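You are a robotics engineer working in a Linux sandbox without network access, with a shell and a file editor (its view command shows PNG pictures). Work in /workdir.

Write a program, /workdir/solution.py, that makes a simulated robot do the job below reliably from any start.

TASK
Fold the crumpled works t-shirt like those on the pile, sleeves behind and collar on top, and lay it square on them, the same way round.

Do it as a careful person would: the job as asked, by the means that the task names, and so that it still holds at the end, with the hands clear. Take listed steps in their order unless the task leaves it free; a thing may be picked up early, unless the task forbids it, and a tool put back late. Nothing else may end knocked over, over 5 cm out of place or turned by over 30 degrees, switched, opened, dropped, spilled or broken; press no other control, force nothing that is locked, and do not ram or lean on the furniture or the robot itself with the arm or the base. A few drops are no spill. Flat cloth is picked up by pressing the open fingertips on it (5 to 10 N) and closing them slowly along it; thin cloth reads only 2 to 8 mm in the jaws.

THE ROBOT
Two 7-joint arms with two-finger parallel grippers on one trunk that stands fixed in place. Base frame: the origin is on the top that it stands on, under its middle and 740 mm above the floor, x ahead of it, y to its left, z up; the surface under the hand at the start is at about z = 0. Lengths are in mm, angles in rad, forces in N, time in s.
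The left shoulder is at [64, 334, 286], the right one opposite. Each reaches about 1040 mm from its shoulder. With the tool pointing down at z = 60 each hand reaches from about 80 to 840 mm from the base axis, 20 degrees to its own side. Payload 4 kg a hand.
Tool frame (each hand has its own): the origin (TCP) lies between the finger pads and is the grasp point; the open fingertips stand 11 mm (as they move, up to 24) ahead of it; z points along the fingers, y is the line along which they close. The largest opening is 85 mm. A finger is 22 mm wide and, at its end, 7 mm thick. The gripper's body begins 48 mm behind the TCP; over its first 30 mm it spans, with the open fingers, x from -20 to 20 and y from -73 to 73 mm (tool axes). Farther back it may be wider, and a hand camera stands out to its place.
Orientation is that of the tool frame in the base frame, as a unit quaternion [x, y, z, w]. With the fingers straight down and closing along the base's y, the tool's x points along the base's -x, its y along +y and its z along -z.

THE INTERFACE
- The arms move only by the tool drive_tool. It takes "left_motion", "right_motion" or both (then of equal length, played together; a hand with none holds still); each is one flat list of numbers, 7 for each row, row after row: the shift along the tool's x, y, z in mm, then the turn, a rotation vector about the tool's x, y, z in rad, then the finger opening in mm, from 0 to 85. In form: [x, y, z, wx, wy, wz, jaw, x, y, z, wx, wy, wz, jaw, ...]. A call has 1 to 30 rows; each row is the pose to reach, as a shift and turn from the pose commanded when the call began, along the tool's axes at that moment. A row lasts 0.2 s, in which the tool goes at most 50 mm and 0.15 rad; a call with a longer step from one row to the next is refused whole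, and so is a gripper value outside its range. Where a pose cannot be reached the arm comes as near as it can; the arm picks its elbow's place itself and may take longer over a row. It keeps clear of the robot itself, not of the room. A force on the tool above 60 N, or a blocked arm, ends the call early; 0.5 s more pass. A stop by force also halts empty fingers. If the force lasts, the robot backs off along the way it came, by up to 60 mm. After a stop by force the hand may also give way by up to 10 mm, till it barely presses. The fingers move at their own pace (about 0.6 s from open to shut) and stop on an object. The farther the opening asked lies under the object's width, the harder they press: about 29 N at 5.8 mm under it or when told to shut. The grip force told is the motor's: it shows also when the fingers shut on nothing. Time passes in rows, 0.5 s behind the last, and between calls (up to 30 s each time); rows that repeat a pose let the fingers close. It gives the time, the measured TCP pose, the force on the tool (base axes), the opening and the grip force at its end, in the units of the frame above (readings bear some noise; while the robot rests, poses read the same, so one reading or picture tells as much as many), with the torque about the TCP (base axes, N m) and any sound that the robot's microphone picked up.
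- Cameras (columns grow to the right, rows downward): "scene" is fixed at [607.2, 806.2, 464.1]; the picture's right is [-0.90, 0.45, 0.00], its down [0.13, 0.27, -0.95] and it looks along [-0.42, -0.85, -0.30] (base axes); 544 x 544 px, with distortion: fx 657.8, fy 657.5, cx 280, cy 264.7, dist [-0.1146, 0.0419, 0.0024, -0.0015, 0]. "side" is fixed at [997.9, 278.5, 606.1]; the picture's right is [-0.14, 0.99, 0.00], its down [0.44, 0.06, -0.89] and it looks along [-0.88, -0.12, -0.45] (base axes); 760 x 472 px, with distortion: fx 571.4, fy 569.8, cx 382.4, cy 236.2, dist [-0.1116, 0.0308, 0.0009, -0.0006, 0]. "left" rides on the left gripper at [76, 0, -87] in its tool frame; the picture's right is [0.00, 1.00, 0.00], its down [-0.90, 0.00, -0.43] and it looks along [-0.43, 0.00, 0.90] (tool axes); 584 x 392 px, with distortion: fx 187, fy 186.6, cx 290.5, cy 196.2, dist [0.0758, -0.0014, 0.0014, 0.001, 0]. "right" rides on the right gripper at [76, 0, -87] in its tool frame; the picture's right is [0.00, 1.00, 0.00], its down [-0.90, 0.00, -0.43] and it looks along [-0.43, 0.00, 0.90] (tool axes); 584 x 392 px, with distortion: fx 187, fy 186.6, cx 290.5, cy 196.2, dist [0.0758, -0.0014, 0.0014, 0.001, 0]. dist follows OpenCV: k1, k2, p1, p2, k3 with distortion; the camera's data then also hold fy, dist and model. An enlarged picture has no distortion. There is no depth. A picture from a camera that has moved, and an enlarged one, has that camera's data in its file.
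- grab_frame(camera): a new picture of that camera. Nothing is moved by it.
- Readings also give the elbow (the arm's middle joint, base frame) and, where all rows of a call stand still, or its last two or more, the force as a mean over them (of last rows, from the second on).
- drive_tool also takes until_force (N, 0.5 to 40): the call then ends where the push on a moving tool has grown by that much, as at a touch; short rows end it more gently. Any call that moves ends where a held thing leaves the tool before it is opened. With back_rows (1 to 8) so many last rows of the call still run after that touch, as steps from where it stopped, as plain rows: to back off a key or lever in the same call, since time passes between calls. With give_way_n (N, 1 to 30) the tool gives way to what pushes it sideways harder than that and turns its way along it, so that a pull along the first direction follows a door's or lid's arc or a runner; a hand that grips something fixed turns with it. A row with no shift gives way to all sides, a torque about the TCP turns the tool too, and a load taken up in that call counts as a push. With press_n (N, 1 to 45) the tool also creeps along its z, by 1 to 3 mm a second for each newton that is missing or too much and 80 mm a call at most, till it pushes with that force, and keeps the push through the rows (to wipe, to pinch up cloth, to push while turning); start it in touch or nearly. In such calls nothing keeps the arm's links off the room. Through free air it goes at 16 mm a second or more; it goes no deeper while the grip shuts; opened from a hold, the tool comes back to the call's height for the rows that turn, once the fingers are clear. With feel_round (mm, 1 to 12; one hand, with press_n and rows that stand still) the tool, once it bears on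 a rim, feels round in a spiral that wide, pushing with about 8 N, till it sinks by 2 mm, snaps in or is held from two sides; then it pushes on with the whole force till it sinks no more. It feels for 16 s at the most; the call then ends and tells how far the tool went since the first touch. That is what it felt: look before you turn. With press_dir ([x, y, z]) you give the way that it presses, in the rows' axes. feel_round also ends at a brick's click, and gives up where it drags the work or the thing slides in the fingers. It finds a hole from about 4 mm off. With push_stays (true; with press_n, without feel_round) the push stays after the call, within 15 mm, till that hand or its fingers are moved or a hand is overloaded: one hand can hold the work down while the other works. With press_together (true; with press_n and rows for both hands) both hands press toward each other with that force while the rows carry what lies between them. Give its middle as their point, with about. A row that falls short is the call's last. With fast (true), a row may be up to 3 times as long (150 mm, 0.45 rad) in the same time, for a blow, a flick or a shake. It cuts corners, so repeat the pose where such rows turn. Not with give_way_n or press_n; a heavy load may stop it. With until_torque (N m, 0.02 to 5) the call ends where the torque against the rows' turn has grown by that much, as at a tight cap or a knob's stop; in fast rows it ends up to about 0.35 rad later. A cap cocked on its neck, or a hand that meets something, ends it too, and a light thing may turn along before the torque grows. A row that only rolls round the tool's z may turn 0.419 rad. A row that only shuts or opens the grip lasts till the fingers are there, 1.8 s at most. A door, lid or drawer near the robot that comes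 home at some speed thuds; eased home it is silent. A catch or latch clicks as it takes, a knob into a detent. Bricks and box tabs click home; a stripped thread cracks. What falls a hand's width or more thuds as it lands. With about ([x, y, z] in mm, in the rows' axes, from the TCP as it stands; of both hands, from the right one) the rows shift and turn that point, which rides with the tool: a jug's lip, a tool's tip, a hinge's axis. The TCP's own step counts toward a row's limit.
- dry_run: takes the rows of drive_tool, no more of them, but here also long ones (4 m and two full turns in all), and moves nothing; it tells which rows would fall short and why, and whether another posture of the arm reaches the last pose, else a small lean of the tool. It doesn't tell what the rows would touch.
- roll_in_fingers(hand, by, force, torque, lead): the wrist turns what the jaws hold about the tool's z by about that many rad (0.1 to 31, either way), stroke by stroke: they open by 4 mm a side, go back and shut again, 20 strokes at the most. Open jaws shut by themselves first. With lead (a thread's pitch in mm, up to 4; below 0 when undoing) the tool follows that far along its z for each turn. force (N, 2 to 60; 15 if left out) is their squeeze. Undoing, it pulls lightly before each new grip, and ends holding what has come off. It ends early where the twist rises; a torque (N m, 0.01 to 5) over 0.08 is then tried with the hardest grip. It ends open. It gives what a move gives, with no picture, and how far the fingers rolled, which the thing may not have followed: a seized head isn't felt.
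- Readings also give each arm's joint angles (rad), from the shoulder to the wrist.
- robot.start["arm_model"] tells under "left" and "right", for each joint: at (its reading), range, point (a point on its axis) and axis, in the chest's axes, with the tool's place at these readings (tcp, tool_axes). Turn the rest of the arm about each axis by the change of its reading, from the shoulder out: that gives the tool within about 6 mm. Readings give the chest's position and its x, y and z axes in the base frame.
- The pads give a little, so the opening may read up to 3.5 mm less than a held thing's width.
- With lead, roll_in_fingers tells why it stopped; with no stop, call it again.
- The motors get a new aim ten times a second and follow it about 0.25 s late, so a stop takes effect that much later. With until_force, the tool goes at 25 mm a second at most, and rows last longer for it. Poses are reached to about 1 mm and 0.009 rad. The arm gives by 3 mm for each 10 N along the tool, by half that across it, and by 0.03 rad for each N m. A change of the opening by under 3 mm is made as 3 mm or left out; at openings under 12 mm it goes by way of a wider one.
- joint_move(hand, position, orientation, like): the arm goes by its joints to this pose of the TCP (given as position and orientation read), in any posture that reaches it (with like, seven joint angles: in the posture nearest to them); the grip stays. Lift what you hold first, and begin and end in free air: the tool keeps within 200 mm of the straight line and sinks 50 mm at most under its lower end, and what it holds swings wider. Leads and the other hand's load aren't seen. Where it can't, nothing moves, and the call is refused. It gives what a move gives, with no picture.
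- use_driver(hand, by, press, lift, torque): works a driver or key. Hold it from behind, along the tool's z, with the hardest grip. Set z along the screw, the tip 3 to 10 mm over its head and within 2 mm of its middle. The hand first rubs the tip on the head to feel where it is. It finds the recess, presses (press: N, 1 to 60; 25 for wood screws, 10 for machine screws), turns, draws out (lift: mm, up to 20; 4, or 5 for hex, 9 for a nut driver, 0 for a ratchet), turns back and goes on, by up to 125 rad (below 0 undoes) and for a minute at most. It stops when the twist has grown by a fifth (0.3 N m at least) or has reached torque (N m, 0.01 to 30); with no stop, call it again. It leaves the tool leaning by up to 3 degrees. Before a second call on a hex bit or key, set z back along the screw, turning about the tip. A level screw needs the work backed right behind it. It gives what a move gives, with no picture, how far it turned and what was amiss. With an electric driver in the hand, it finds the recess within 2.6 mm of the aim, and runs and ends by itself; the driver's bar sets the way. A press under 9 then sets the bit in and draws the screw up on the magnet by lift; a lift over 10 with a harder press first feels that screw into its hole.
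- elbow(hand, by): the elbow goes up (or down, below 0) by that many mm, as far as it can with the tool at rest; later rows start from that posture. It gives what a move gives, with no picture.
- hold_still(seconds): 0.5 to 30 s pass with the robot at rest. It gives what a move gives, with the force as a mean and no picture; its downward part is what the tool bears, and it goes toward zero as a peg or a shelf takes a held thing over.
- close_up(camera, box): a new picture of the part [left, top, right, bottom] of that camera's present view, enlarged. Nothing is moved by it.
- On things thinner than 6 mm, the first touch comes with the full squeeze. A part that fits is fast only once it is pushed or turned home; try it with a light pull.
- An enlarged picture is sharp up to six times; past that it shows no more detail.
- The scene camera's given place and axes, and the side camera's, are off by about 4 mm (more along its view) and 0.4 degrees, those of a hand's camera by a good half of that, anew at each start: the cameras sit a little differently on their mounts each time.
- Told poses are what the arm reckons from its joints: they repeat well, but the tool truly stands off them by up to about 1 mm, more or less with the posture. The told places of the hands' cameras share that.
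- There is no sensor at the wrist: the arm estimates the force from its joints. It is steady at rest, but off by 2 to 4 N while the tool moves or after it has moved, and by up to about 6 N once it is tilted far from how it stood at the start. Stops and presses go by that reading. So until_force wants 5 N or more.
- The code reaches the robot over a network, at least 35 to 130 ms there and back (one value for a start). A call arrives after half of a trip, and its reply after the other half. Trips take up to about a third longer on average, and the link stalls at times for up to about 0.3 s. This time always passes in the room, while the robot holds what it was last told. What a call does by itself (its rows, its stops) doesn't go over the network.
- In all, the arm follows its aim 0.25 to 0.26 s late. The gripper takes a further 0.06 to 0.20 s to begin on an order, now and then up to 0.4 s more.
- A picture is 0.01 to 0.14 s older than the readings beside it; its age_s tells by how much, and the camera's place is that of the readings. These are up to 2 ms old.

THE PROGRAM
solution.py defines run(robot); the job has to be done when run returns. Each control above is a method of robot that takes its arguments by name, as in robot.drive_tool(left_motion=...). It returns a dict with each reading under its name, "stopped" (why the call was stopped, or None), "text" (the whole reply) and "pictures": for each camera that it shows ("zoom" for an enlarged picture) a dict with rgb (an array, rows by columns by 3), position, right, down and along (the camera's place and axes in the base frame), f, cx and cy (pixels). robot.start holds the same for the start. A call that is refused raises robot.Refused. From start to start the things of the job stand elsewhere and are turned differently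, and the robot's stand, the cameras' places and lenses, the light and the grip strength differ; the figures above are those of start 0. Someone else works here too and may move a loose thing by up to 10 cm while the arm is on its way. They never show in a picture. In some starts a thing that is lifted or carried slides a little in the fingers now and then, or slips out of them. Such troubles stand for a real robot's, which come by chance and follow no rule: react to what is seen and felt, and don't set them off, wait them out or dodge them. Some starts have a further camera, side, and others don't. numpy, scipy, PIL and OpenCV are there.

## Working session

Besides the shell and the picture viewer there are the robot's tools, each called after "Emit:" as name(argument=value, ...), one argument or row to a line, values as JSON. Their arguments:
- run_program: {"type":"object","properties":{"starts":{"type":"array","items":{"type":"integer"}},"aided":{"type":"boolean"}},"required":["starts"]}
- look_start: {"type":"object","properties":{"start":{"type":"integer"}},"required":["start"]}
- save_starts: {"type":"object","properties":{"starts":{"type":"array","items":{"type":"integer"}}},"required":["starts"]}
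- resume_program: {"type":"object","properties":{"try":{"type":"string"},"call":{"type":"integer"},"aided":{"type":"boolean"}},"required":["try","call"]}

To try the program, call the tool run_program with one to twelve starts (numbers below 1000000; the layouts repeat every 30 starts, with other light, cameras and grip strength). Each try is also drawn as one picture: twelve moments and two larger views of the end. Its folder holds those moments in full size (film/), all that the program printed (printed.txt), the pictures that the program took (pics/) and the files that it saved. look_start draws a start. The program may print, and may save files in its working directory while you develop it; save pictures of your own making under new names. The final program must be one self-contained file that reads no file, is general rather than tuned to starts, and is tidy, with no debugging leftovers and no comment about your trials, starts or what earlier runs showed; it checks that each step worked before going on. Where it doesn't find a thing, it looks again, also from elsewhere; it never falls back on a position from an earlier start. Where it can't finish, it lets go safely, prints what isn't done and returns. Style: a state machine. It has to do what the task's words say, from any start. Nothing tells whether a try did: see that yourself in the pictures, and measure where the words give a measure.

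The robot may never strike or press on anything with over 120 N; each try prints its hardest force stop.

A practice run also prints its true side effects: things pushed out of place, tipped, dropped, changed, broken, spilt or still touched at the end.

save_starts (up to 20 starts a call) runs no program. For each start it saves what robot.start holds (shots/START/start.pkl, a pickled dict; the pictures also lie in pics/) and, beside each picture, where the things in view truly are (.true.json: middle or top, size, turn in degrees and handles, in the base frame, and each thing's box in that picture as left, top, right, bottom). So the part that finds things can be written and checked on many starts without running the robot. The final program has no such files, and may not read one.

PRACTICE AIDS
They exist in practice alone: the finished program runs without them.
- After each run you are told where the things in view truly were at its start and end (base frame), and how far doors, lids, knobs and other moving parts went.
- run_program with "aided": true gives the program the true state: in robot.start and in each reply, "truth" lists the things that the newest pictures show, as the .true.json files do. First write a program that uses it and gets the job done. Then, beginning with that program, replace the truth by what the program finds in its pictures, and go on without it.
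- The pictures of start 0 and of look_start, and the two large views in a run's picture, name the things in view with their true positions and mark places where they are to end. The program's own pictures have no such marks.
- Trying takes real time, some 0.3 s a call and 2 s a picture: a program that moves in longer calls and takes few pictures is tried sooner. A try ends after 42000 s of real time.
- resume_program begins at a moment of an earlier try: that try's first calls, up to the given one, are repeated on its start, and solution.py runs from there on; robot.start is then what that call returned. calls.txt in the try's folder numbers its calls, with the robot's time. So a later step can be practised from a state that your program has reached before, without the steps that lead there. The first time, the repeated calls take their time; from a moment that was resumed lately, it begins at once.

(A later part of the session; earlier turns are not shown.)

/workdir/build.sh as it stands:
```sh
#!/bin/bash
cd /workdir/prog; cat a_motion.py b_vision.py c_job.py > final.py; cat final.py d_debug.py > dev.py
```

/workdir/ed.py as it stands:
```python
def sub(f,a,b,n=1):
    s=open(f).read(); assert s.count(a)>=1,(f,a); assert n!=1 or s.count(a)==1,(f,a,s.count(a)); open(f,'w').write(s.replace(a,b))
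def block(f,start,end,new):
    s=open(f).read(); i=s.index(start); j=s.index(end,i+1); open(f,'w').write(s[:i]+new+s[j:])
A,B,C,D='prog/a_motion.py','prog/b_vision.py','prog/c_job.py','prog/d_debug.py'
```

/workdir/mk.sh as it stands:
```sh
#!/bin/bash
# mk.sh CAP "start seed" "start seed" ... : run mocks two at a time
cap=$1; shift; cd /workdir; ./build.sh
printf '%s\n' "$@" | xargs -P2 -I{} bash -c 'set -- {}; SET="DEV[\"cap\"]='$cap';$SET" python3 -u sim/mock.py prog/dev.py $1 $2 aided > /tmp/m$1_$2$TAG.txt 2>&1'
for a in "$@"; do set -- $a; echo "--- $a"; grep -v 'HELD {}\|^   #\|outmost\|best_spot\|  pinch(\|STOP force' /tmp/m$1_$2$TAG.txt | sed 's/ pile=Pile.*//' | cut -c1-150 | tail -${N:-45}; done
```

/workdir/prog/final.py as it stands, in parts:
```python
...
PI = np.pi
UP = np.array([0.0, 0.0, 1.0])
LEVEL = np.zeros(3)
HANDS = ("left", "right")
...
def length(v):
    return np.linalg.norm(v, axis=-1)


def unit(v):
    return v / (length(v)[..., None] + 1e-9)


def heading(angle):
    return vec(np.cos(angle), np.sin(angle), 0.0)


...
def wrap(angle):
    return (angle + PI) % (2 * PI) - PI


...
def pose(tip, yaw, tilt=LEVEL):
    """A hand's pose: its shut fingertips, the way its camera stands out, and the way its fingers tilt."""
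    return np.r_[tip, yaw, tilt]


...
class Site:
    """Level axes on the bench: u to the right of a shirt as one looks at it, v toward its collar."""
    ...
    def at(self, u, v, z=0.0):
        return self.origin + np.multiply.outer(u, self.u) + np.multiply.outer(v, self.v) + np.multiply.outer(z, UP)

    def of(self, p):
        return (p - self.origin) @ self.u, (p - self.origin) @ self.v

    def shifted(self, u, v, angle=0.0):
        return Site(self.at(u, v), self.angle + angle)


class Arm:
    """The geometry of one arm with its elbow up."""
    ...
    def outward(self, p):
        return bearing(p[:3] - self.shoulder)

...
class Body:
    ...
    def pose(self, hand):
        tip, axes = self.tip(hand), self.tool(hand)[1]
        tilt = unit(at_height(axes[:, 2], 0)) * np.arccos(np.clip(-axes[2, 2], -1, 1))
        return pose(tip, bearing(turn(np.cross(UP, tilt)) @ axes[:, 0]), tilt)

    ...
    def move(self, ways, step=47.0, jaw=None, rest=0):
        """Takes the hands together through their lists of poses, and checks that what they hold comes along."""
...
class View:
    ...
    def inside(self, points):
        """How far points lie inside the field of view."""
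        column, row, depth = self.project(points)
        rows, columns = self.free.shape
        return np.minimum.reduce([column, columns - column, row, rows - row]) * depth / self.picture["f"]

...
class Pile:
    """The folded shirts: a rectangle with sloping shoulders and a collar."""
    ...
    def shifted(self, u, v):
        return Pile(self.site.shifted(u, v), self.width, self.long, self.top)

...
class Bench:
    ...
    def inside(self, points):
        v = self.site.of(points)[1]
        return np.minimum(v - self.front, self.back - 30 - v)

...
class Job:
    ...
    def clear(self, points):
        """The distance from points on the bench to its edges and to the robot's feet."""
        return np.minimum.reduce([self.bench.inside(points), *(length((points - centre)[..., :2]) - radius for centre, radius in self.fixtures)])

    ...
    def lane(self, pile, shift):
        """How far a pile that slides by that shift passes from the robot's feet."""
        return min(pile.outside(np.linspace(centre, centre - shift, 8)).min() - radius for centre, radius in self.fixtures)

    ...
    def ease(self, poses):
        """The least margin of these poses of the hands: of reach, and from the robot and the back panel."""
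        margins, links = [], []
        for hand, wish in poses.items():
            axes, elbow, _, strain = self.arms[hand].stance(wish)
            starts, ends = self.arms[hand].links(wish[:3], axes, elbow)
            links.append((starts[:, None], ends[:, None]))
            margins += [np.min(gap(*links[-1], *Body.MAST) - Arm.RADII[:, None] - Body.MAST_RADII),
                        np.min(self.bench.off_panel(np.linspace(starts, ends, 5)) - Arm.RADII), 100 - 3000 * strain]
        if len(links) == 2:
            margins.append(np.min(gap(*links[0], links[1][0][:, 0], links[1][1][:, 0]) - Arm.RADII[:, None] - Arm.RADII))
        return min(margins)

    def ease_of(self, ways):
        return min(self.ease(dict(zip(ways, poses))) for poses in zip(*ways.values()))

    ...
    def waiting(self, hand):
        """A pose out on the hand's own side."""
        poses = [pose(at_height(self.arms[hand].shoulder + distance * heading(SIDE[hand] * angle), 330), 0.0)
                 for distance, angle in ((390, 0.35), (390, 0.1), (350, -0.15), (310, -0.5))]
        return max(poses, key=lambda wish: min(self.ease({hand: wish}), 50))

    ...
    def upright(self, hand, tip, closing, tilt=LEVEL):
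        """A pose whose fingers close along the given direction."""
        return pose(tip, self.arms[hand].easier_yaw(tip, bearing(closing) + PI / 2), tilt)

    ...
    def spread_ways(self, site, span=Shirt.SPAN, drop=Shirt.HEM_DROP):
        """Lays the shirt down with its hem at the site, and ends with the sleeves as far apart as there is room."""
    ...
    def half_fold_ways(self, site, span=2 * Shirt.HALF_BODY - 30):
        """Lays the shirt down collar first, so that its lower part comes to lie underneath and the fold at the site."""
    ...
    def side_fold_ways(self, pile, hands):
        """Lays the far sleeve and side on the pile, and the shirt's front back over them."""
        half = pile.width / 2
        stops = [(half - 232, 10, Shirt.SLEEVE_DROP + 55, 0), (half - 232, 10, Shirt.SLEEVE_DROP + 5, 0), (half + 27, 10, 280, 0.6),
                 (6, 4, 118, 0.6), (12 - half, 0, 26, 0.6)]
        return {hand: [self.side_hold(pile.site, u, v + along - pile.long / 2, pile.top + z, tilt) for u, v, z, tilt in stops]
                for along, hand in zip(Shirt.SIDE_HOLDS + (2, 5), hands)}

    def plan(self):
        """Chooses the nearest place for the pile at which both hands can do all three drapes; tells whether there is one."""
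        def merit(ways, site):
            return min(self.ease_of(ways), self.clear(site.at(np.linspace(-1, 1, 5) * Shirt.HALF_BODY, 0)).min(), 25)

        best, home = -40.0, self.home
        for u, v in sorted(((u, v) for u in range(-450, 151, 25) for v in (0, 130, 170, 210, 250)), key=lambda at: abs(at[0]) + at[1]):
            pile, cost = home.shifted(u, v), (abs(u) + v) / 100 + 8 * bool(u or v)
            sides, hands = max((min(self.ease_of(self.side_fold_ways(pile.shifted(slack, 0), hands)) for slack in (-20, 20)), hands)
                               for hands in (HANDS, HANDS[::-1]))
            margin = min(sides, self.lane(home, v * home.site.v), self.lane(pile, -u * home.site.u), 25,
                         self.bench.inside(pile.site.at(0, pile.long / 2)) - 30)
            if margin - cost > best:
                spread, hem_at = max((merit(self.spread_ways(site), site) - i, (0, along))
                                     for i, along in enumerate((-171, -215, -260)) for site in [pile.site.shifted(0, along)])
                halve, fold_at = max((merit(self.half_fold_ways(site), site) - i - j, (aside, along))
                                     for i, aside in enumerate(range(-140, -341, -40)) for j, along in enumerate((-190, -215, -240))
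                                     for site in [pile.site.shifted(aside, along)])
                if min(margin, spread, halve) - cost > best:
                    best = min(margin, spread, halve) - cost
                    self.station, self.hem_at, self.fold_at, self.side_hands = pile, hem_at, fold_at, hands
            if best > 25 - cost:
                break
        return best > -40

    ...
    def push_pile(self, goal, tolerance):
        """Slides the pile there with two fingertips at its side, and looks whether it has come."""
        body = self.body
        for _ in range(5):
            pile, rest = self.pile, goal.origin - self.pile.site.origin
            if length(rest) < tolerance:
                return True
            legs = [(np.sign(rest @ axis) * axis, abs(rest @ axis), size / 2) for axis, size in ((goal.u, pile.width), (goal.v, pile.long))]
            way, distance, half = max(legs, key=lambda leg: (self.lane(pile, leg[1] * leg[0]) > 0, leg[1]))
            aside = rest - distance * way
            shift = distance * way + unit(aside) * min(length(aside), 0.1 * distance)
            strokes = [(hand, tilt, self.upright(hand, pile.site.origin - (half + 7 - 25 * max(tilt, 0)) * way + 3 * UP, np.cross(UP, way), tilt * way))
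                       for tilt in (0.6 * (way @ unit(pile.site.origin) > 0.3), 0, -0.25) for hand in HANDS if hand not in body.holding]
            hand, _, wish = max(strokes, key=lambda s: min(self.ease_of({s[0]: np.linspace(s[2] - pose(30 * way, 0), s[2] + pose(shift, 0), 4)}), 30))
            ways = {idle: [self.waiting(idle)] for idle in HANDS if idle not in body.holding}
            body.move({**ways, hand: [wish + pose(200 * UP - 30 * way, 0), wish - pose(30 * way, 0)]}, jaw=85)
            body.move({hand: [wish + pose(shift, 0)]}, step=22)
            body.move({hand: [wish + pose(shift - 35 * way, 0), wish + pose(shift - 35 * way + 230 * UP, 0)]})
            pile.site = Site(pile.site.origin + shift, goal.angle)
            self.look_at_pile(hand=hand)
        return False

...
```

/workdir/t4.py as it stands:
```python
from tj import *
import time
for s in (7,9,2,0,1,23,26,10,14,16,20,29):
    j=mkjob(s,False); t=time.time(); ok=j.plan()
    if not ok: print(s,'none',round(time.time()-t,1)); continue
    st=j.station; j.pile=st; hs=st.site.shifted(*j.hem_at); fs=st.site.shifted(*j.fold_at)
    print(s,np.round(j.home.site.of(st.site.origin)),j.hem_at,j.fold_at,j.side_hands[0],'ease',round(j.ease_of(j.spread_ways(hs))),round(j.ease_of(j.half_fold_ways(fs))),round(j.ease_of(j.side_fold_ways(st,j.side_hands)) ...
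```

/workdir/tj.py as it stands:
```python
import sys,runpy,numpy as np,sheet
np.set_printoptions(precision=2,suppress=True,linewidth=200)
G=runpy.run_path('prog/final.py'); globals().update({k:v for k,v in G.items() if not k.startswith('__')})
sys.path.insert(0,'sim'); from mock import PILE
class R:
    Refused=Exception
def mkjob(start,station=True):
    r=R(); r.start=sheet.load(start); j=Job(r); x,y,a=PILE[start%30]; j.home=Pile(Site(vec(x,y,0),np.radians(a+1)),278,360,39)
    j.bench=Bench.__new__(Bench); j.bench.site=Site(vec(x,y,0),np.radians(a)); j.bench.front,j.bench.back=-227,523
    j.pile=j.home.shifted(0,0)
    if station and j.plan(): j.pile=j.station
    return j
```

```bash
cd /workdir; cat > t6.py <<'EOF'
from tj import *
def show(j,pile,goal):
    self=j; rest=goal.origin-pile.site.origin
    legs = [(np.sign(rest @ axis) * axis, abs(rest @ axis), size / 2) for axis, size in ((goal.u, pile.width), (goal.v, pile.long))]
    way, distance, half = max(legs, key=lambda leg: (self.lane(pile, leg[1] * leg[0]) > 0, leg[1])); shift=distance*way
    out=[]
    for tilt in (0.6 * (way @ unit(pile.site.origin) > 0.3), 0, -0.25,-0.45):
        for hand in HANDS:
            w=self.upright(hand, pile.site.origin - (half + 7 - 25 * max(tilt, 0)) * way + 3 * UP, np.cross(UP, way), tilt * way)
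            out.append(f'{hand[0]}{tilt:.2f}:{self.ease_of({hand: np.linspace(w - pose(30 * way, 0), w + pose(shift, 0), 4)}):.0f}/{self.ease({hand:w+pose(200*UP-30*way,0)}):.0f} cam{heading(w[3])@way:.0f}')
    print('  ',np.round(goal.of(goal.origin+shift)),' '.join(out))
    return Pile(Site(pile.site.origin+shift,pile.site.angle),pile.width,pile.long,pile.top)
for s in (2,0,1,10,14,16,20):
    j=mkjob(s); print(s)
    for a,b in ((j.home,j.station),(j.station,j.home)):
        p=a
        while length(p.site.origin-b.site.origin)>5: p=show(j,p,b.site)
EOF
python3 t6.py
```

```text
2
   [-50.  -0.] l0.00:100/100 cam-1 r0.00:-237/-21 cam-1 l0.00:100/100 cam-1 r0.00:-237/-21 cam-1 l-0.25:100/100 cam-1 r-0.25:-239/-22 cam-1 l-0.45:100/100 cam-1 r-0.45:-242/-24 cam-1
   [50.  0.] l0.60:100/100 cam1 r0.60:100/100 cam1 l0.00:100/100 cam1 r0.00:100/100 cam1 l-0.25:100/100 cam1 r-0.25:100/100 cam1 l-0.45:100/100 cam1 r-0.45:100/100 cam1
0
   [-100.   -0.] l0.00:100/100 cam-1 r0.00:-710/-508 cam-1 l0.00:100/100 cam-1 r0.00:-710/-508 cam-1 l-0.25:100/100 cam-1 r-0.25:-711/-509 cam-1 l-0.45:100/100 cam-1 r-0.45:-714/-511 cam-1
   [100.   0.] l0.60:100/100 cam1 r0.60:100/100 cam1 l0.00:100/100 cam1 r0.00:100/100 cam1 l-0.25:100/100 cam1 r-0.25:100/100 cam1 l-0.45:100/100 cam1 r-0.45:100/100 cam1
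1
   [-200.   -0.] l0.00:100/100 cam-1 r0.00:-1678/-1502 cam-1 l0.00:100/100 cam-1 r0.00:-1678/-1502 cam-1 l-0.25:100/100 cam-1 r-0.25:-1679/-1503 cam-1 l-0.45:100/100 cam-1 r-0.45:-1681/-1505 cam-1
   [200.   0.] l0.60:100/100 cam1 r0.60:100/100 cam1 l0.00:100/100 cam1 r0.00:100/100 cam1 l-0.25:100/100 cam1 r-0.25:100/100 cam1 l-0.45:100/100 cam1 r-0.45:100/100 cam1
10
   [  0. 250.] l0.00:6/37 cam-1 r0.00:100/100 cam-1 l0.00:6/37 cam-1 r0.00:100/100 cam-1 l-0.25:38/69 cam-1 r-0.25:100/100 cam-1 l-0.45:59/88 cam-1 r-0.45:100/100 cam-1
   [-200.    0.] l0.00:-911/-714 cam-1 r0.00:100/100 cam-1 l0.00:-911/-714 cam-1 r0.00:100/100 cam-1 l-0.25:-917/-719 cam-1 r-0.25:100/100 cam-1 l-0.45:-929/-730 cam-1 r-0.45:100/100 cam-1
   [200.   0.] l0.60:100/100 cam1 r0.60:100/100 cam-1 l0.00:100/100 cam1 r0.00:100/100 cam-1 l-0.25:100/100 cam1 r-0.25:100/100 cam-1 l-0.45:100/100 cam1 r-0.45:100/100 cam-1
   [  -0. -250.] l0.00:-142/5 cam-1 r0.00:-74/-74 cam-1 l0.00:-142/5 cam-1 r0.00:-74/-74 cam-1 l-0.25:-204/18 cam-1 r-0.25:-42/-42 cam-1 l-0.45:-338/-85 cam-1 r-0.45:-14/-14 cam-1
14
   [  0. 250.] l0.00:20/51 cam-1 r0.00:100/100 cam-1 l0.00:20/51 cam-1 r0.00:100/100 cam-1 l-0.25:50/80 cam-1 r-0.25:100/100 cam-1 l-0.45:68/96 cam-1 r-0.45:100/100 cam-1
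   [-375.   -0.] l0.00:-1521/-1341 cam-1 r0.00:100/100 cam-1 l0.00:-1521/-1341 cam-1 r0.00:100/100 cam-1 l-0.25:-1528/-1347 cam-1 r-0.25:100/100 cam-1 l-0.45:-1543/-1359 cam-1 r-0.45:100/100 cam-1
   [375.   0.] l0.60:100/100 cam1 r0.60:100/100 cam-1 l0.00:100/100 cam1 r0.00:100/100 cam-1 l-0.25:100/100 cam1 r-0.25:100/100 cam-1 l-0.45:100/100 cam1 r-0.45:100/100 cam-1
   [  -0. -250.] l0.00:-807/-608 cam-1 r0.00:-74/-74 cam-1 l0.00:-807/-608 cam-1 r0.00:-74/-74 cam-1 l-0.25:-866/-657 cam-1 r-0.25:-42/-42 cam-1 l-0.45:-993/-764 cam-1 r-0.45:-14/-14 cam-1
16
   [ -0. 170.] l0.00:100/100 cam-1 r0.00:100/100 cam-1 l0.00:100/100 cam-1 r0.00:100/100 cam-1 l-0.25:100/100 cam-1 r-0.25:100/100 cam-1 l-0.45:100/100 cam-1 r-0.45:100/100 cam-1
   [25.  0.] l0.60:100/100 cam1 r0.60:100/100 cam1 l0.00:100/100 cam1 r0.00:100/100 cam1 l-0.25:100/100 cam1 r-0.25:100/100 cam1 l-0.45:100/100 cam1 r-0.45:100/100 cam1
   [  -0. -170.] l0.00:10/12 cam-1 r0.00:6/7 cam-1 l0.00:10/12 cam-1 r0.00:6/7 cam-1 l-0.25:42/43 cam-1 r-0.25:38/38 cam-1 l-0.45:70/70 cam-1 r-0.45:65/65 cam-1
   [-25.  -0.] l0.00:-291/-75 cam-1 r0.00:100/100 cam-1 l0.00:-291/-75 cam-1 r0.00:100/100 cam-1 l-0.25:-298/-81 cam-1 r-0.25:100/100 cam-1 l-0.45:-314/-95 cam-1 r-0.45:100/100 cam-1
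20
   [  0. 250.] l0.00:100/100 cam-1 r0.00:-195/-28 cam-1 l0.00:100/100 cam-1 r0.00:-195/-28 cam-1 l-0.25:100/100 cam-1 r-0.25:-255/-54 cam-1 l-0.45:100/100 cam-1 r-0.45:-385/-135 cam-1
   [-300.   -0.] l0.00:100/100 cam-1 r0.00:-441/-231 cam-1 l0.00:100/100 cam-1 r0.00:-441/-231 cam-1 l-0.25:100/100 cam-1 r-0.25:-441/-231 cam-1 l-0.45:100/100 cam-1 r-0.45:-442/-232 cam-1
   [300.  -0.] l0.60:-38/-5 cam1 r0.60:-10/-5 cam1 l0.00:7/-10 cam-1 r0.00:-10/-34 cam1 l-0.25:24/36 cam-1 r-0.25:-9/-26 cam1 l-0.45:44/53 cam-1 r-0.45:-5/-18 cam1
   [  -0. -250.] l0.00:-64/-47 cam-1 r0.00:-63/-60 cam-1 l0.00:-64/-47 cam-1 r0.00:-63/-60 cam-1 l-0.25:-42/-36 cam-1 r-0.25:-31/-29 cam-1 l-0.45:-14/-14 cam-1 r-0.45:-37/-3 cam-1
```

```bash
cd /workdir; cat > t7.py <<'EOF'
from tj import *
for s in (10,14,16,20,29):
    j=mkjob(s,False); home=j.home; print(s,'robot at',np.round(home.site.of(LEVEL)), 'shoulders',[np.round(home.site.of(j.arms[h].shoulder)).tolist() for h in HANDS])
    us=range(-500,151,50); print('      ',' '.join(f'{u:9d}' for u in us))
    for v in (0,90,130,170,210,230,250):
        row=[]
        for u in us:
            pile=home.shifted(u,v); e=[j.ease_of(j.side_fold_ways(pile,h)) for h in (HANDS,HANDS[::-1])]; ln=min(j.lane(home,v*home.site.v),j.lane(pile,-u*home.site.u))
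            row.append('        -' if ln<0 else f'{max(e[0],-99):4.0f}/{max(e[1],-99):4.0f}')
        print(f'v={v:4d}',' '.join(row))
EOF
python3 t7.py
```

```text
10 robot at [-578. -117.] shoulders [[-907.0, -51.0], [-247.0, -63.0]]
            -500      -450      -400      -350      -300      -250      -200      -150      -100       -50         0        50       100       150
v=   0         -         -         -         -         -         -         -         -         -  -99/ -99  -99/ -99  -99/ -99  -99/ -99  -99/ -99
v=  90         -         -         -         -         -         -         -         -         -  -87/ -99  -99/ -99  -99/ -99  -99/ -99  -99/ -99
v= 130         -         -         -         -         -         -         -         -         -  -85/ -99  -99/ -99  -99/ -99  -99/ -99  -99/ -99
v= 170   17/ -10   -3/  18   -7/   9  -17/ -99  -17/ -99  -16/ -99  -19/ -99  -30/ -99  -48/ -99  -59/ -99  -99/ -99  -99/ -99  -99/ -99  -99/ -99
v= 210    6/   3   22/  37   14/  47    7/ -99   -0/ -99   -2/ -99   -6/ -99  -10/ -99  -24/ -99  -34/ -99  -99/ -99  -99/ -99  -99/ -99  -99/ -99
v= 230    7/  12   35/  42   25/  66   11/ -22   -3/ -99    1/ -99    1/ -99   -3/ -99  -13/ -99  -23/ -99  -99/ -99  -99/ -99  -99/ -99  -99/ -99
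v= 250    8/  21   35/  49   21/  72    6/  59   -7/ -99    1/ -99    7/ -99    4/ -99   -3/ -99  -12/ -99  -99/ -99  -99/ -99  -99/ -99  -99/ -99
14 robot at [-629. -166.] shoulders [[-958.0, -100.0], [-298.0, -112.0]]
            -500      -450      -400      -350      -300      -250      -200      -150      -100       -50         0        50       100       150
v=   0         -         -         -         -         -         -         -         -  -99/ -99  -99/ -99  -99/ -99  -99/ -99  -99/ -99  -99/ -99
v=  90         -         -         -         -         -         -         -         -  -79/ -99  -99/ -99  -99/ -99  -99/ -99  -99/ -99  -99/ -99
v= 130    3/  27   -3/  17  -12/ -99  -12/ -99  -12/ -99  -16/ -99  -24/ -99  -43/ -99  -53/ -99  -99/ -99  -99/ -99  -99/ -99  -99/ -99  -99/ -99
v= 170   28/  40   19/  56   11/ -66   -2/ -99   -1/ -99   -3/ -99   -7/ -99  -20/ -99  -29/ -99  -99/ -99  -99/ -99  -99/ -99  -99/ -99  -99/ -99
v= 210   32/  52   18/  72    4/  70   -8/ -99    2/ -99   10/ -99    7/ -99    2/ -99   -8/ -99  -99/ -99  -99/ -99  -99/ -99  -99/ -99  -99/ -99
v= 230   27/  59   14/  70   -0/  71  -12/ -34    2/ -99   15/ -99   14/ -99   11/ -99    2/ -99  -99/ -99  -99/ -99  -99/ -99  -99/ -99  -99/ -99
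v= 250   21/  65    9/  66   -5/  70  -17/  66    4/ -81   20/ -99   21/ -99   20/ -99   13/ -99  -99/ -99  -99/ -99  -99/ -99  -99/ -99  -99/ -99
16 robot at [-625.   34.] shoulders [[-812.0, 313.0], [-353.0, -161.0]]
            -500      -450      -400      -350      -300      -250      -200      -150      -100       -50         0        50       100       150
v=   0         -         -         -         -         -         -         -  -91/ -99  -87/ -99  -83/ -99  -99/  74  -99/ -81  -99/ -99  -99/ -99
v=  90         -         -         -  -51/ -99  -15/ -99  -20/ -99  -39/ -99  -41/ -99  -23/ -99  -40/ -88  -35/  69  -99/  71  -99/ -99  -99/ -99
v= 130         -         -         -  -51/ -99  -19/ -99  -16/ -99  -16/ -99  -17/ -99   -5/ -99  -11/  53  -10/  62  -99/  66  -99/ -99  -99/ -99
v= 170         -         -         -  -31/ -99  -25/ -99  -24/ -99  -12/ -99   -3/ -99   -1/ -20    2/  57    5/  61  -99/  66  -99/ -99  -99/ -99
v= 210         -         -         -  -28/ -43  -33/ -99  -33/ -99  -26/ -99  -10/   8   -7/  62   -4/  62   -2/  65  -99/  69  -99/ -99  -99/ -99
v= 230         -         -         -  -36/ -36  -38/  -1  -39/ -14  -34/  26  -16/  72  -11/  67   -8/  66   -3/  69  -60/  72  -99/ -99  -99/ -99
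v= 250         -         -         -  -38/ -39  -43/   8  -44/  58  -41/  70  -25/  69  -12/  69   -9/  68   -1/  68  -16/  67  -99/ -99  -99/ -99
20 robot at [-624.  134.] shoulders [[-438.0, -145.0], [-897.0, 330.0]]
            -500      -450      -400      -350      -300      -250      -200      -150      -100       -50         0        50       100       150
v=   0         -         -         -         -         -         -  -99/ -81  -99/ -78  -65/ -99  -58/ -99  -99/ -99  -99/ -99  -99/ -99  -99/ -99
v=  90         -         -         -  -99/ -55  -99/ -44  -99/ -65  -99/ -37  -99/ -47  -56/ -50  -59/ -99  -99/ -99  -99/ -99  -99/ -99  -99/ -99
v= 130         -         -         -  -99/ -47  -99/ -45  -99/ -60  -99/ -17  -99/ -21  -57/ -47  -61/ -99  -99/ -99  -99/ -99  -99/ -99  -99/ -99
v= 170         -         -         -  -99/ -44  -99/ -23  -99/ -61  -99/ -18  -28/ -33  -44/ -56  -42/ -99  -99/ -99  -99/ -99  -99/ -99  -99/ -99
v= 210         -         -         -  -99/ -43  -99/ -27  -99/ -61    3/ -31  -12/ -46  -22/ -68  -20/ -53  -99/ -99  -99/ -99  -99/ -99  -99/ -99
v= 230         -         -         -  -99/ -42  -99/ -31   -4/ -60   12/ -39   -2/ -54  -10/ -62  -10/ -61  -99/ -99  -99/ -99  -99/ -99  -99/ -99
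v= 250         -         -         -  -33/ -41    4/ -37   17/ -59   21/ -49    8/ -62    1/ -55    1/ -65  -99/ -99  -99/ -99  -99/ -99  -99/ -99
29 robot at [-624.  134.] shoulders [[-295.0, 68.0], [-955.0, 80.0]]
            -500      -450      -400      -350      -300      -250      -200      -150      -100       -50         0        50       100       150
v=   0         -         -         -         -         -         -         -         -  -88/ -99  -99/ -99  -99/ -99  -99/ -99  -99/ -99  -99/ -99
v=  90         -         -         -         -         -         -         -         -  -99/ -99  -99/ -99  -99/ -99  -99/ -99  -99/ -99  -99/ -99
v= 130         -         -         -         -         -         -         -         -  -99/ -99  -99/ -99  -99/ -99  -99/ -99  -99/ -99  -99/ -99
v= 170         -         -         -         -         -         -         -         -  -99/ -99  -99/ -99  -99/ -99  -99/ -99  -99/ -99  -99/ -99
v= 210         -         -         -         -         -         -         -         -  -99/ -89  -99/ -99  -99/ -99  -99/ -99  -99/ -99  -99/ -99
v= 230         -         -         -         -         -         -         -         -  -99/ -84  -99/ -99  -99/ -99  -99/ -99  -99/ -99  -99/ -99
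v= 250         -         -         -         -         -         -         -         -  -99/ -91  -99/ -99  -99/ -99  -99/ -99  -99/ -99  -99/ -99
```

```bash
cd /workdir; python3 - <<'EOF'
from ed import *
sub(C,"best, home = -40.0, self.home","best, home = -15.0, self.home")
sub(C,"for u in range(-450, 151, 25) for v in (0, 130, 170, 210, 250))","for u in range(-475, 151, 25) for v in (0, 130, 170, 210))")
sub(C,"return best > -40","return best > -15")
sub(C,"""            margin = min(sides, self.lane(home, v * home.site.v), self.lane(pile, -u * home.site.u), 25,
                         self.bench.inside(pile.site.at(0, pile.long / 2)) - 30)""","""            margin = min(sides, self.lane(home, v * home.site.v), self.lane(pile, -u * home.site.u), 25,
                         self.bench.inside(pile.site.at(0, pile.long / 2)) - 70)""")
EOF
./build.sh; python3 t4.py
```

```text
7 [0. 0.] (0, -171) (-140, -190) right ease 26 24 73 N 74 t 0.2 [array([426., 464.]), array([ 426., -464.])]
9 [0. 0.] (0, -171) (-140, -190) right ease 36 55 77 N 74 t 0.2 [array([426., 464.]), array([ 426., -464.])]
2 [-50.  -0.] (0, -171) (-140, -190) right ease 26 25 73 N 74 t 0.4 [array([426., 464.]), array([ 426., -464.])]
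0 [-100.   -0.] (0, -171) (-140, -190) right ease 26 26 73 N 74 t 0.5 [array([426., 464.]), array([ 426., -464.])]
1 [-200.   -0.] (0, -171) (-140, -190) right ease 28 27 73 N 74 t 0.8 [array([426., 464.]), array([ 426., -464.])]
23 [0. 0.] (0, -171) (-140, -190) right ease 47 78 74 N 74 t 0.2 [array([426., 464.]), array([ 426., -464.])]
26 [0. 0.] (0, -171) (-140, -190) right ease 77 81 61 N 74 t 0.2 [array([427., 464.]), array([ 427., -464.])]
10 [-325.  210.] (0, -171) (-180, -190) left ease -1 32 4 N 24 t 3.6 [array([426., 464.]), array([ 426., -464.])]
14 [-250.  210.] (0, -215) (-220, -190) left ease 39 32 10 N 52 t 3.9 [array([426., 464.]), array([ 426., -464.])]
16 [ 25. 170.] (0, -171) (-140, -190) right ease 32 26 63 N 53 t 1.3 [array([332., 182.]), array([ 426., -464.])]
20 none 2.7
29 none 2.9
```

```bash
cd /workdir; cat > t8.py <<'EOF'
from tj import *
for s,cands in ((10,[(-400,210),(-425,210),(-450,210),(-425,170),(-325,210),(-400,230),(-225,210)]),(14,[(-450,170),(-475,130),(-425,170),(-400,210),(-425,210),(-250,210),(-400,230)])):
    j=mkjob(s,False); home=j.home
    for u,v in cands:
        pile=home.shifted(u,v); cl=lambda site:j.clear(site.at(np.linspace(-1,1,5)*225,0)).min()
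        sides=[round(min(j.ease_of(j.side_fold_ways(pile.shifted(k,0),h)) for k in (-20,20))) for h in (HANDS,HANDS[::-1])]
        sp=[(a,round(j.ease_of(j.spread_ways(pile.site.shifted(0,a)))),round(cl(pile.site.shifted(0,a)))) for a in (-171,-215,-260)]
        hf=max((min(j.ease_of(j.half_fold_ways(st)),cl(st)),a,b) for a in range(-140,-341,-40) for b in (-190,-215,-240) for st in [pile.site.shifted(a,b)])
        w=j.spread_ways(pile.site.shifted(0,-215))
        print(s,u,v,'sides',sides,'spread',sp,[round(j.ease(dict(zip(w,p)))) for p in zip(*w.values())],'half',np.round(hf),'lane',round(j.lane(pile,-u*home.site.u)))
EOF
python3 t8.py
```

```text
10 -400 210 sides [10, 45] spread [(-171, -402, 59), (-215, -496, 20), (-260, -526, -13)] [-496, -292, 100, 42] half [  47. -140. -190.] lane 43
10 -425 210 sides [15, 41] spread [(-171, -539, 62), (-215, -658, 24), (-260, -686, -17)] [-658, -447, 100, 42] half [  45. -180. -190.] lane 43
10 -450 210 sides [22, 23] spread [(-171, -682, 54), (-215, -818, 12), (-260, -853, -26)] [-818, -599, 100, 43] half [  42. -140. -190.] lane 43
10 -425 170 sides [-5, 10] spread [(-171, -654, 28), (-215, -689, -12), (-260, -637, -46)] [-689, -475, 100, 82] half [   6. -180. -190.] lane 3
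10 -325 210 sides [1, -343] spread [(-171, -1, 57), (-215, -11, 17), (-260, -34, -22)] [-11, 100, 100, 40] half [  46. -220. -190.] lane 43
10 -400 230 sides [20, 62] spread [(-171, -339, 78), (-215, -464, 38), (-260, -525, 2)] [-464, -247, 100, 24] half [  42. -140. -215.] lane 63
10 -225 210 sides [-5, -749] spread [(-171, -3, 54), (-215, 39, 12), (-260, 84, -25)] [100, 100, 100, 39] half [  43. -340. -190.] lane 43
14 -450 170 sides [15, 54] spread [(-171, -360, 68), (-215, -472, 28), (-260, -523, -6)] [-472, -270, 100, 83] half [  56. -140. -190.] lane 52
14 -475 130 sides [-1, 18] spread [(-171, -626, 36), (-215, -678, -4), (-260, -650, -40)] [-678, -470, 100, 100] half [  14. -180. -190.] lane 12
14 -425 170 sides [12, -53] spread [(-171, -219, 62), (-215, -317, 18), (-260, -348, -24)] [-317, -116, 100, 82] half [  53. -180. -190.] lane 52
14 -400 210 sides [-1, -2] spread [(-171, 0, 101), (-215, -82, 57), (-260, -160, 13)] [-82, 100, 100, 42] half [  69. -260. -215.] lane 92
14 -425 210 sides [6, 72] spread [(-171, -93, 102), (-215, -225, 58), (-260, -328, 13)] [-225, -26, 100, 42] half [  68. -180. -215.] lane 92
14 -250 210 sides [9, -475] spread [(-171, -2, 108), (-215, 39, 67), (-260, 84, 28)] [100, 100, 100, 39] half [  71. -340. -215.] lane 92
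14 -400 230 sides [-5, 69] spread [(-171, -20, 121), (-215, -32, 77), (-260, -132, 32)] [-32, 100, 100, 24] half [  64. -260. -240.] lane 112
```

```bash
cd /workdir; python3 - <<'EOF'
from ed import *
sub(C,"for u in range(-475, 151, 25) for v in (0, 130, 170, 210))","for u in range(-450, 151, 25) for v in (0, 130, 170, 210, 250))")
sub(C,"self.bench.inside(pile.site.at(0, pile.long / 2)) - 70)","self.bench.inside(pile.site.at(0, pile.long / 2)) - 30)")
sub(C,"""- Arm.RADII), 100 - 3000 * strain]""","""- Arm.RADII), 100 - 3000 * strain,
                        300 * (2.9 - abs(wrap(wish[3] - self.arms[hand].outward(wish))))]""")
block(C,"            strokes = [(hand, tilt,","            pile.site = Site(pile.site.origin + shift","""            strokes = [(hand, self.upright(hand, pile.site.origin - (half + 7 - 25 * tilt) * way + 3 * UP, np.cross(UP, way), tilt * way) + pose(LEVEL, roll))
                       for tilt, roll in ((0.6 * (way @ unit(pile.site.origin) > 0.3), 0), (0, 0), (-0.12, 0), (-0.12, PI))
                       for hand in HANDS if hand not in body.holding]
            hand, wish = max(strokes, key=lambda s: min(self.ease_of({s[0]: np.linspace(s[1] - pose(24 * way, 0), s[1] + pose(shift, 0), 4)}), 20))
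            ways = {idle: [self.waiting(idle)] for idle in HANDS if idle not in body.holding}
            body.move({**ways, hand: [wish + pose(200 * UP - 10 * way, 0), wish + pose(90 * UP - 24 * way, 0), wish - pose(24 * way, 0)]}, jaw=85)
            body.move({hand: [wish + pose(shift, 0)]}, step=22)
            body.move({hand: [wish + pose(shift - 35 * way, 0), wish + pose(shift - 35 * way + 230 * UP, 0)]})
""")
EOF
./build.sh; python3 t4.py; cat > t6.py <<'EOF'
from tj import *
def show(j,pile,goal):
    self=j; rest=goal.origin-pile.site.origin
    legs = [(np.sign(rest @ axis) * axis, abs(rest @ axis), size / 2) for axis, size in ((goal.u, pile.width), (goal.v, pile.long))]
    way, distance, half = max(legs, key=lambda leg: (self.lane(pile, leg[1] * leg[0]) > 0, leg[1])); shift=distance*way
    out=[]
    for tilt,roll in ((0.6 * (way @ unit(pile.site.origin) > 0.3), 0), (0, 0), (-0.12, 0), (-0.12, PI)):
        for hand in HANDS:
            w=self.upright(hand, pile.site.origin - (half + 7 - 25 * tilt) * way + 3 * UP, np.cross(UP, way), tilt * way)+pose(LEVEL,roll)
            out.append(f'{hand[0]}{tilt:.2f}:{self.ease_of({hand: np.linspace(w - pose(24 * way, 0), w + pose(shift, 0), 4)}):.0f} c{heading(w[3])@way:.0f}')
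    print('  ',np.round(goal.of(goal.origin+shift)),' '.join(out))
    return Pile(Site(pile.site.origin+shift,pile.site.angle),pile.width,pile.long,pile.top)
for s in (10,14,16):
    j=mkjob(s); print(s)
    for a,b in ((j.home,j.station),(j.station,j.home)):
        p=a
        while length(p.site.origin-b.site.origin)>5: p=show(j,p,b.site)
EOF
python3 t6.py
```

```text
7 [0. 0.] (0, -171) (-140, -190) right ease 26 24 73 N 74 t 0.2 [array([426., 464.]), array([ 426., -464.])]
9 [0. 0.] (0, -171) (-140, -190) right ease 36 55 77 N 74 t 0.2 [array([426., 464.]), array([ 426., -464.])]
2 [-50.  -0.] (0, -171) (-140, -190) right ease 26 25 73 N 74 t 0.4 [array([426., 464.]), array([ 426., -464.])]
0 [-100.   -0.] (0, -171) (-140, -190) right ease 26 26 73 N 74 t 0.5 [array([426., 464.]), array([ 426., -464.])]
1 [-200.   -0.] (0, -171) (-140, -190) right ease 28 27 73 N 74 t 0.9 [array([426., 464.]), array([ 426., -464.])]
23 [0. 0.] (0, -171) (-140, -190) right ease 47 78 74 N 74 t 0.2 [array([426., 464.]), array([ 426., -464.])]
26 [0. 0.] (0, -171) (-140, -190) right ease 77 81 61 N 74 t 0.2 [array([427., 464.]), array([ 427., -464.])]
10 [-200.  250.] (0, -260) (-260, -215) left ease 43 35 7 N 21 t 4.8 [array([426., 464.]), array([ 426., -464.])]
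14 [-375.  250.] (0, -260) (-140, -215) right ease 46 39 68 N 68 t 4.6 [array([426., 464.]), array([ 426., -464.])]
16 [ 25. 170.] (0, -171) (-140, -190) right ease 32 26 63 N 53 t 1.3 [array([332., 182.]), array([ 426., -464.])]
20 none 4.5
29 none 3.0
10
   [  0. 250.] l0.00:9 c-1 r0.00:100 c-1 l0.00:9 c-1 r0.00:100 c-1 l-0.12:23 c-1 r-0.12:100 c-1 l-0.12:23 c1 r-0.12:100 c1
   [-200.    0.] l0.00:-855 c-1 r0.00:100 c-1 l0.00:-855 c-1 r0.00:100 c-1 l-0.12:-884 c-1 r-0.12:100 c-1 l-0.12:-884 c1 r-0.12:100 c1
   [200.   0.] l0.60:100 c1 r0.60:100 c-1 l0.00:100 c1 r0.00:100 c-1 l-0.12:100 c1 r-0.12:100 c-1 l-0.12:41 c-1 r-0.12:100 c1
   [  -0. -250.] l0.00:-113 c-1 r0.00:-68 c-1 l0.00:-113 c-1 r0.00:-68 c-1 l-0.12:-142 c-1 r-0.12:-56 c-1 l-0.12:-142 c1 r-0.12:1 c1
14
   [  0. 250.] l0.00:23 c-1 r0.00:100 c-1 l0.00:23 c-1 r0.00:100 c-1 l-0.12:37 c-1 r-0.12:100 c-1 l-0.12:37 c1 r-0.12:100 c1
   [-375.   -0.] l0.00:-1466 c-1 r0.00:100 c-1 l0.00:-1466 c-1 r0.00:100 c-1 l-0.12:-1495 c-1 r-0.12:100 c-1 l-0.12:-1495 c1 r-0.12:100 c1
   [375.   0.] l0.60:100 c1 r0.60:100 c-1 l0.00:100 c1 r0.00:100 c-1 l-0.12:100 c1 r-0.12:100 c-1 l-0.12:50 c-1 r-0.12:100 c1
   [  -0. -250.] l0.00:-778 c-1 r0.00:-68 c-1 l0.00:-778 c-1 r0.00:-68 c-1 l-0.12:-806 c-1 r-0.12:-56 c-1 l-0.12:-806 c1 r-0.12:1 c1
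16
   [ -0. 170.] l0.00:100 c-1 r0.00:100 c-1 l0.00:100 c-1 r0.00:100 c-1 l-0.12:100 c-1 r-0.12:100 c-1 l-0.12:100 c1 r-0.12:100 c1
   [25.  0.] l0.60:100 c1 r0.60:100 c1 l0.00:100 c1 r0.00:100 c1 l-0.12:100 c1 r-0.12:100 c1 l-0.12:-11 c-1 r-0.12:100 c-1
   [  -0. -170.] l0.00:16 c-1 r0.00:12 c-1 l0.00:16 c-1 r0.00:12 c-1 l-0.12:28 c-1 r-0.12:24 c-1 l-0.12:84 c1 r-0.12:80 c1
   [-25.  -0.] l0.00:-235 c-1 r0.00:100 c-1 l0.00:-235 c-1 r0.00:100 c-1 l-0.12:-264 c-1 r-0.12:100 c-1 l-0.12:-264 c1 r-0.12:13 c1
```

```bash
cd /workdir; SET="Job.REFOLD_UNTIL=0" N=60 ./mk.sh 200 "10 0" "16 0"
```

```text
--- 10 0
  refit(View, False) -> Pile([ 375.47 -571.03],270.8,288x369,39)
  refit(View, False) -> Pile([ 371.77 -348.84],271.0,286x369,39)
  push_pile(Site([ 373.03 -346.81],271.0), 24) -> True
== take_lowest t=79.4 span=None drop=None at=None holding=['left']
  HELD {'left': [[-339, -184]]}
  hanging_length(left) -> 730.0
  pinch_tip(right, [430. 130.   0.], [ 0.03 -1.   -0.  ]) -> None
== examine t=106.4 span=None drop=None at=None holding=['left', 'right']
  HELD {'left': [[-339, -184]], 'right': [[199, -634]]}
  stretch(810.0) -> 778.2
  ORACLE near [[565. 785. 696.  23.] [417.  21. 525. 764.]] drop [295.  15. 461. -16.] vision take_sleeve truth take_sleeve span=763 drop=460.0 at=-10
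== take_sleeve t=115.5 span=763.2 drop=460.0 at=int64 holding=['left', 'right']
  HELD {'left': [[-339, -184]], 'right': [[199, -634]]}
  pinch_tip(right, [415. 140.   0.], [ 0.91 -0.41  0.  ]) -> None
== examine t=133.6 span=763.2 drop=460.0 at=int64 holding=['left', 'right']
  HELD {'left': [[-339, -184]], 'right': [[340, -152]]}
  stretch(810.0) -> 721.1
  ORACLE near [[482. 740. 744.  30.] [780. 538.  30. 692.]] drop [468. 509. -13.  -6.] vision spread truth spread span=706 drop=495.0 at=-100
== spread t=143.3 span=706.1 drop=495.0 at=int64 holding=['left', 'right']
  HELD {'left': [[-339, -184]], 'right': [[340, -152]]}
== fold_across t=155.9 span=706.1 drop=495.0 at=int64 holding=[]
  find_seams((View, View), Site([ 111.8  -353.17],271.0)) -> ([ 463.12 -129.28    0.  ], [ 429.56 -515.9     0.  ])
  stretch(455.0) -> 454.9
== fold_sides t=186.4 span=706.1 drop=495.0 at=int64 holding=[]
  find(View, Site([ 317.51 -129.71],271.0), surface) -> Site([ 267.55 -132.55],275.5)
  find_side_fold(View, Site([ 153.13 -132.45],271.0)) -> (-141.0, -26.0)
!! t=207.3 left vs robot -0
!! t=207.3 right vs robot -0
!! t=207.5 left vs robot -17
!! t=207.5 right vs robot -17
== inspect t=214.6 span=706.1 drop=495.0 at=int64 holding=[]
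  find(View, Site([ 371.77 -348.84],271.0), 67.2) -> Site([ 338.48 -322.53],276.7)
  creases(<7458>) -> 0.060
  flaws(View) -> (the shirt lies askew on the pile, the shirt sticks out over the pile)
== return_pile t=221.5 span=706.1 drop=495.0 at=int64 holding=[]
  refit(View, False) -> Pile([ 373.56 -534.83],271.0,286x369,39)
!! t=235.2 left vs robot -27
!! t=235.2 right vs robot -27
!! t=237.0 left vs table -6
!! t=237.1 left vs table -25
!! t=237.1 left tip force -3
!! t=237.3 left vs table -40
!! t=237.3 left tip force -16
!! t=237.9 left tip force -27
!! t=238.0 left vs table -52
!! t=238.1 left tip force -40
!! t=238.2 left vs table -70
!! t=238.3 left tip force -50
!! t=238.7 left falls short by 27 in row 0 [1.06 1.8  0.05 0.06 0.46 0.24 1.64]
!! t=238.9 left vs table -85
!! t=238.9 left tip force -63
!! t=239.0 left vs table -100
!! t=239.1 left tip force -79
!! t=239.4 left vs table -111
Set back: the hands did not get there (None)
== finish t=239.5 span=706.1 drop=495.0 at=int64 holding=[]
Set back: the hands did not get there (force)
Not done: the shirt lies askew on the pile; the shirt sticks out over the pile
bench -223.0 521.0 home Pile([ 126.82 -575.95],271.0,289x368,39) station Pile([ 373.03 -346.81],271.0,289x368,39) (0, -260) (-220, -215) ('left', 'rig
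end t=245 real=405
--- 16 0
== survey t=0.0 span=None drop=None at=None holding=[] pile=None
  refit(View, True) -> Pile([ 425.6  -458.82],316.0,290x370,38)
  refit(View, False) -> Pile([ 425.97 -459.88],316.0,288x369,39)
  plan() -> True
!! t=28.4 left vs panel -16
!! t=28.6 left vs panel -28
== pick_up t=30.9 span=None drop=None at=None holding=[]
  pinch_tip(left, [ 217.71 -369.14    0.  ], [ 0.3  -0.95  0.  ]) -> None
== place_pile t=44.1 span=None drop=None at=None holding=['left']
  HELD {'left': [[-335, -175]]}
  refit(View, False) -> Pile([ 425.6  -458.82],316.0,288x368,39)
  refit(View, False) -> Pile([ 532.36 -348.12],316.0,288x368,39)
  refit(View, False) -> Pile([ 540.62 -356.92],316.0,290x368,39)
  push_pile(Site([ 562.01 -354.91],316.0), 24) -> True
== take_lowest t=71.7 span=None drop=None at=None holding=['left']
  HELD {'left': [[-335, -175]]}
  hanging_length(left) -> 740.0
  pinch_tip(right, [ 320. -220.    0.], [-0.07 -1.   -0.  ]) -> None
== examine t=95.1 span=None drop=None at=None holding=['left', 'right']
  HELD {'left': [[-335, -175]], 'right': [[194, -638]]}
  stretch(810.0) -> 771.6
  ORACLE near [[555. 766. 689.  24.] [400.  33. 536. 772.]] drop [274. -30. 468.  -5.] vision take_sleeve truth take_sleeve span=757 drop=465.0 at=-10
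== take_sleeve t=103.7 span=756.6 drop=465.0 at=int64 holding=['left', 'right']
  HELD {'left': [[-335, -175]], 'right': [[194, -638]]}
  pinch_tip(right, [ 344.88 -222.5     0.  ], [ 0.87 -0.5   0.  ]) -> None
== examine t=120.8 span=756.6 drop=465.0 at=int64 holding=['left', 'right']
  HELD {'left': [[-335, -175]], 'right': [[346, -155]]}
  stretch(810.0) -> 712.8
  ORACLE near [[485. 736. 736.  19.] [788. 541.  26. 708.]] drop [477. 512.  -8.  -1.] vision spread truth spread span=698 drop=475.0 at=-100
== spread t=132.1 span=697.8 drop=475.0 at=int64 holding=['left', 'right']
  HELD {'left': [[-335, -175]], 'right': [[346, -155]]}
== fold_across t=145.9 span=697.8 drop=475.0 at=int64 holding=[]
!! t=147.7 right falls short by 6 in row 8 [ 2.63 -1.38  0.74  0.77  1.99  2.01 -0.98]
!! t=150.7 right falls short by 12 in row 0 [ 2.64 -1.31  0.87  0.72  1.88  2.01 -0.99]
!! t=153.7 right falls short by 16 in row 0 [ 2.65 -1.23  1.03  0.66  1.75  2.01 -0.98]
Set back: the hands did not get there (None)
== recover t=154.4 span=697.8 drop=475.0 at=int64 holding=[]
== pick_up t=158.7 span=697.8 drop=475.0 at=int64 holding=[]
!! t=158.8 right falls short by 6 in row 0 [ 2.59 -1.22  1.06  0.78  1.66  2.01 -1.  ]
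Set back: the tip of the cloth lies out of reach
== recover t=167.6 span=697.8 drop=475.0 at=int64 holding=[]
== pick_up t=172.0 span=697.8 drop=475.0 at=int64 holding=[]
  pinch_tip(left, [ 229.33 -323.56    0.  ], [-0.98 -0.17  0.  ]) -> None
== take_lowest t=184.5 span=697.8 drop=475.0 at=int64 holding=['left']
  HELD {'left': [[-198, -634]]}
  hanging_length(left) -> 745.0
  pinch_tip(right, [ 320. -220.    0.], [-0.07 -1.   -0.  ]) -> None
== examine t=215.7 span=697.8 drop=475.0 at=int64 holding=['left', 'right']
  HELD {'left': [[-198, -634]], 'right': [[283, -126]]}
!! t=218.6 right falls short by 6 in row 13 [ 1.58 -0.52  0.93  1.33  0.54  2.01 -1.35]
!! t=221.6 right falls short by 8 in row 0 [ 1.44 -0.49  0.87  1.26  0.57  2.01 -1.17]
!! t=224.8 right falls short by 6 in row 1 [ 1.24 -0.45  0.81  1.15  0.61  2.01 -0.91]
Set back: the hands did not get there (None)
== recover t=225.5 span=697.8 drop=475.0 at=int64 holding=['left', 'right']
  HELD {'left': [[-198, -634]], 'right': [[283, -126]]}
== take_lowest t=227.7 span=697.8 drop=475.0 at=int64 holding=['right']
CAPPED
bench -223.0 521.0 home Pile([ 425.97 -459.88],316.0,288x369,39) station Pile([ 562.01 -354.91],316.0,288x369,39) (0, -171) (-140, -190) ('right', 'le
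end t=229 real=290
```

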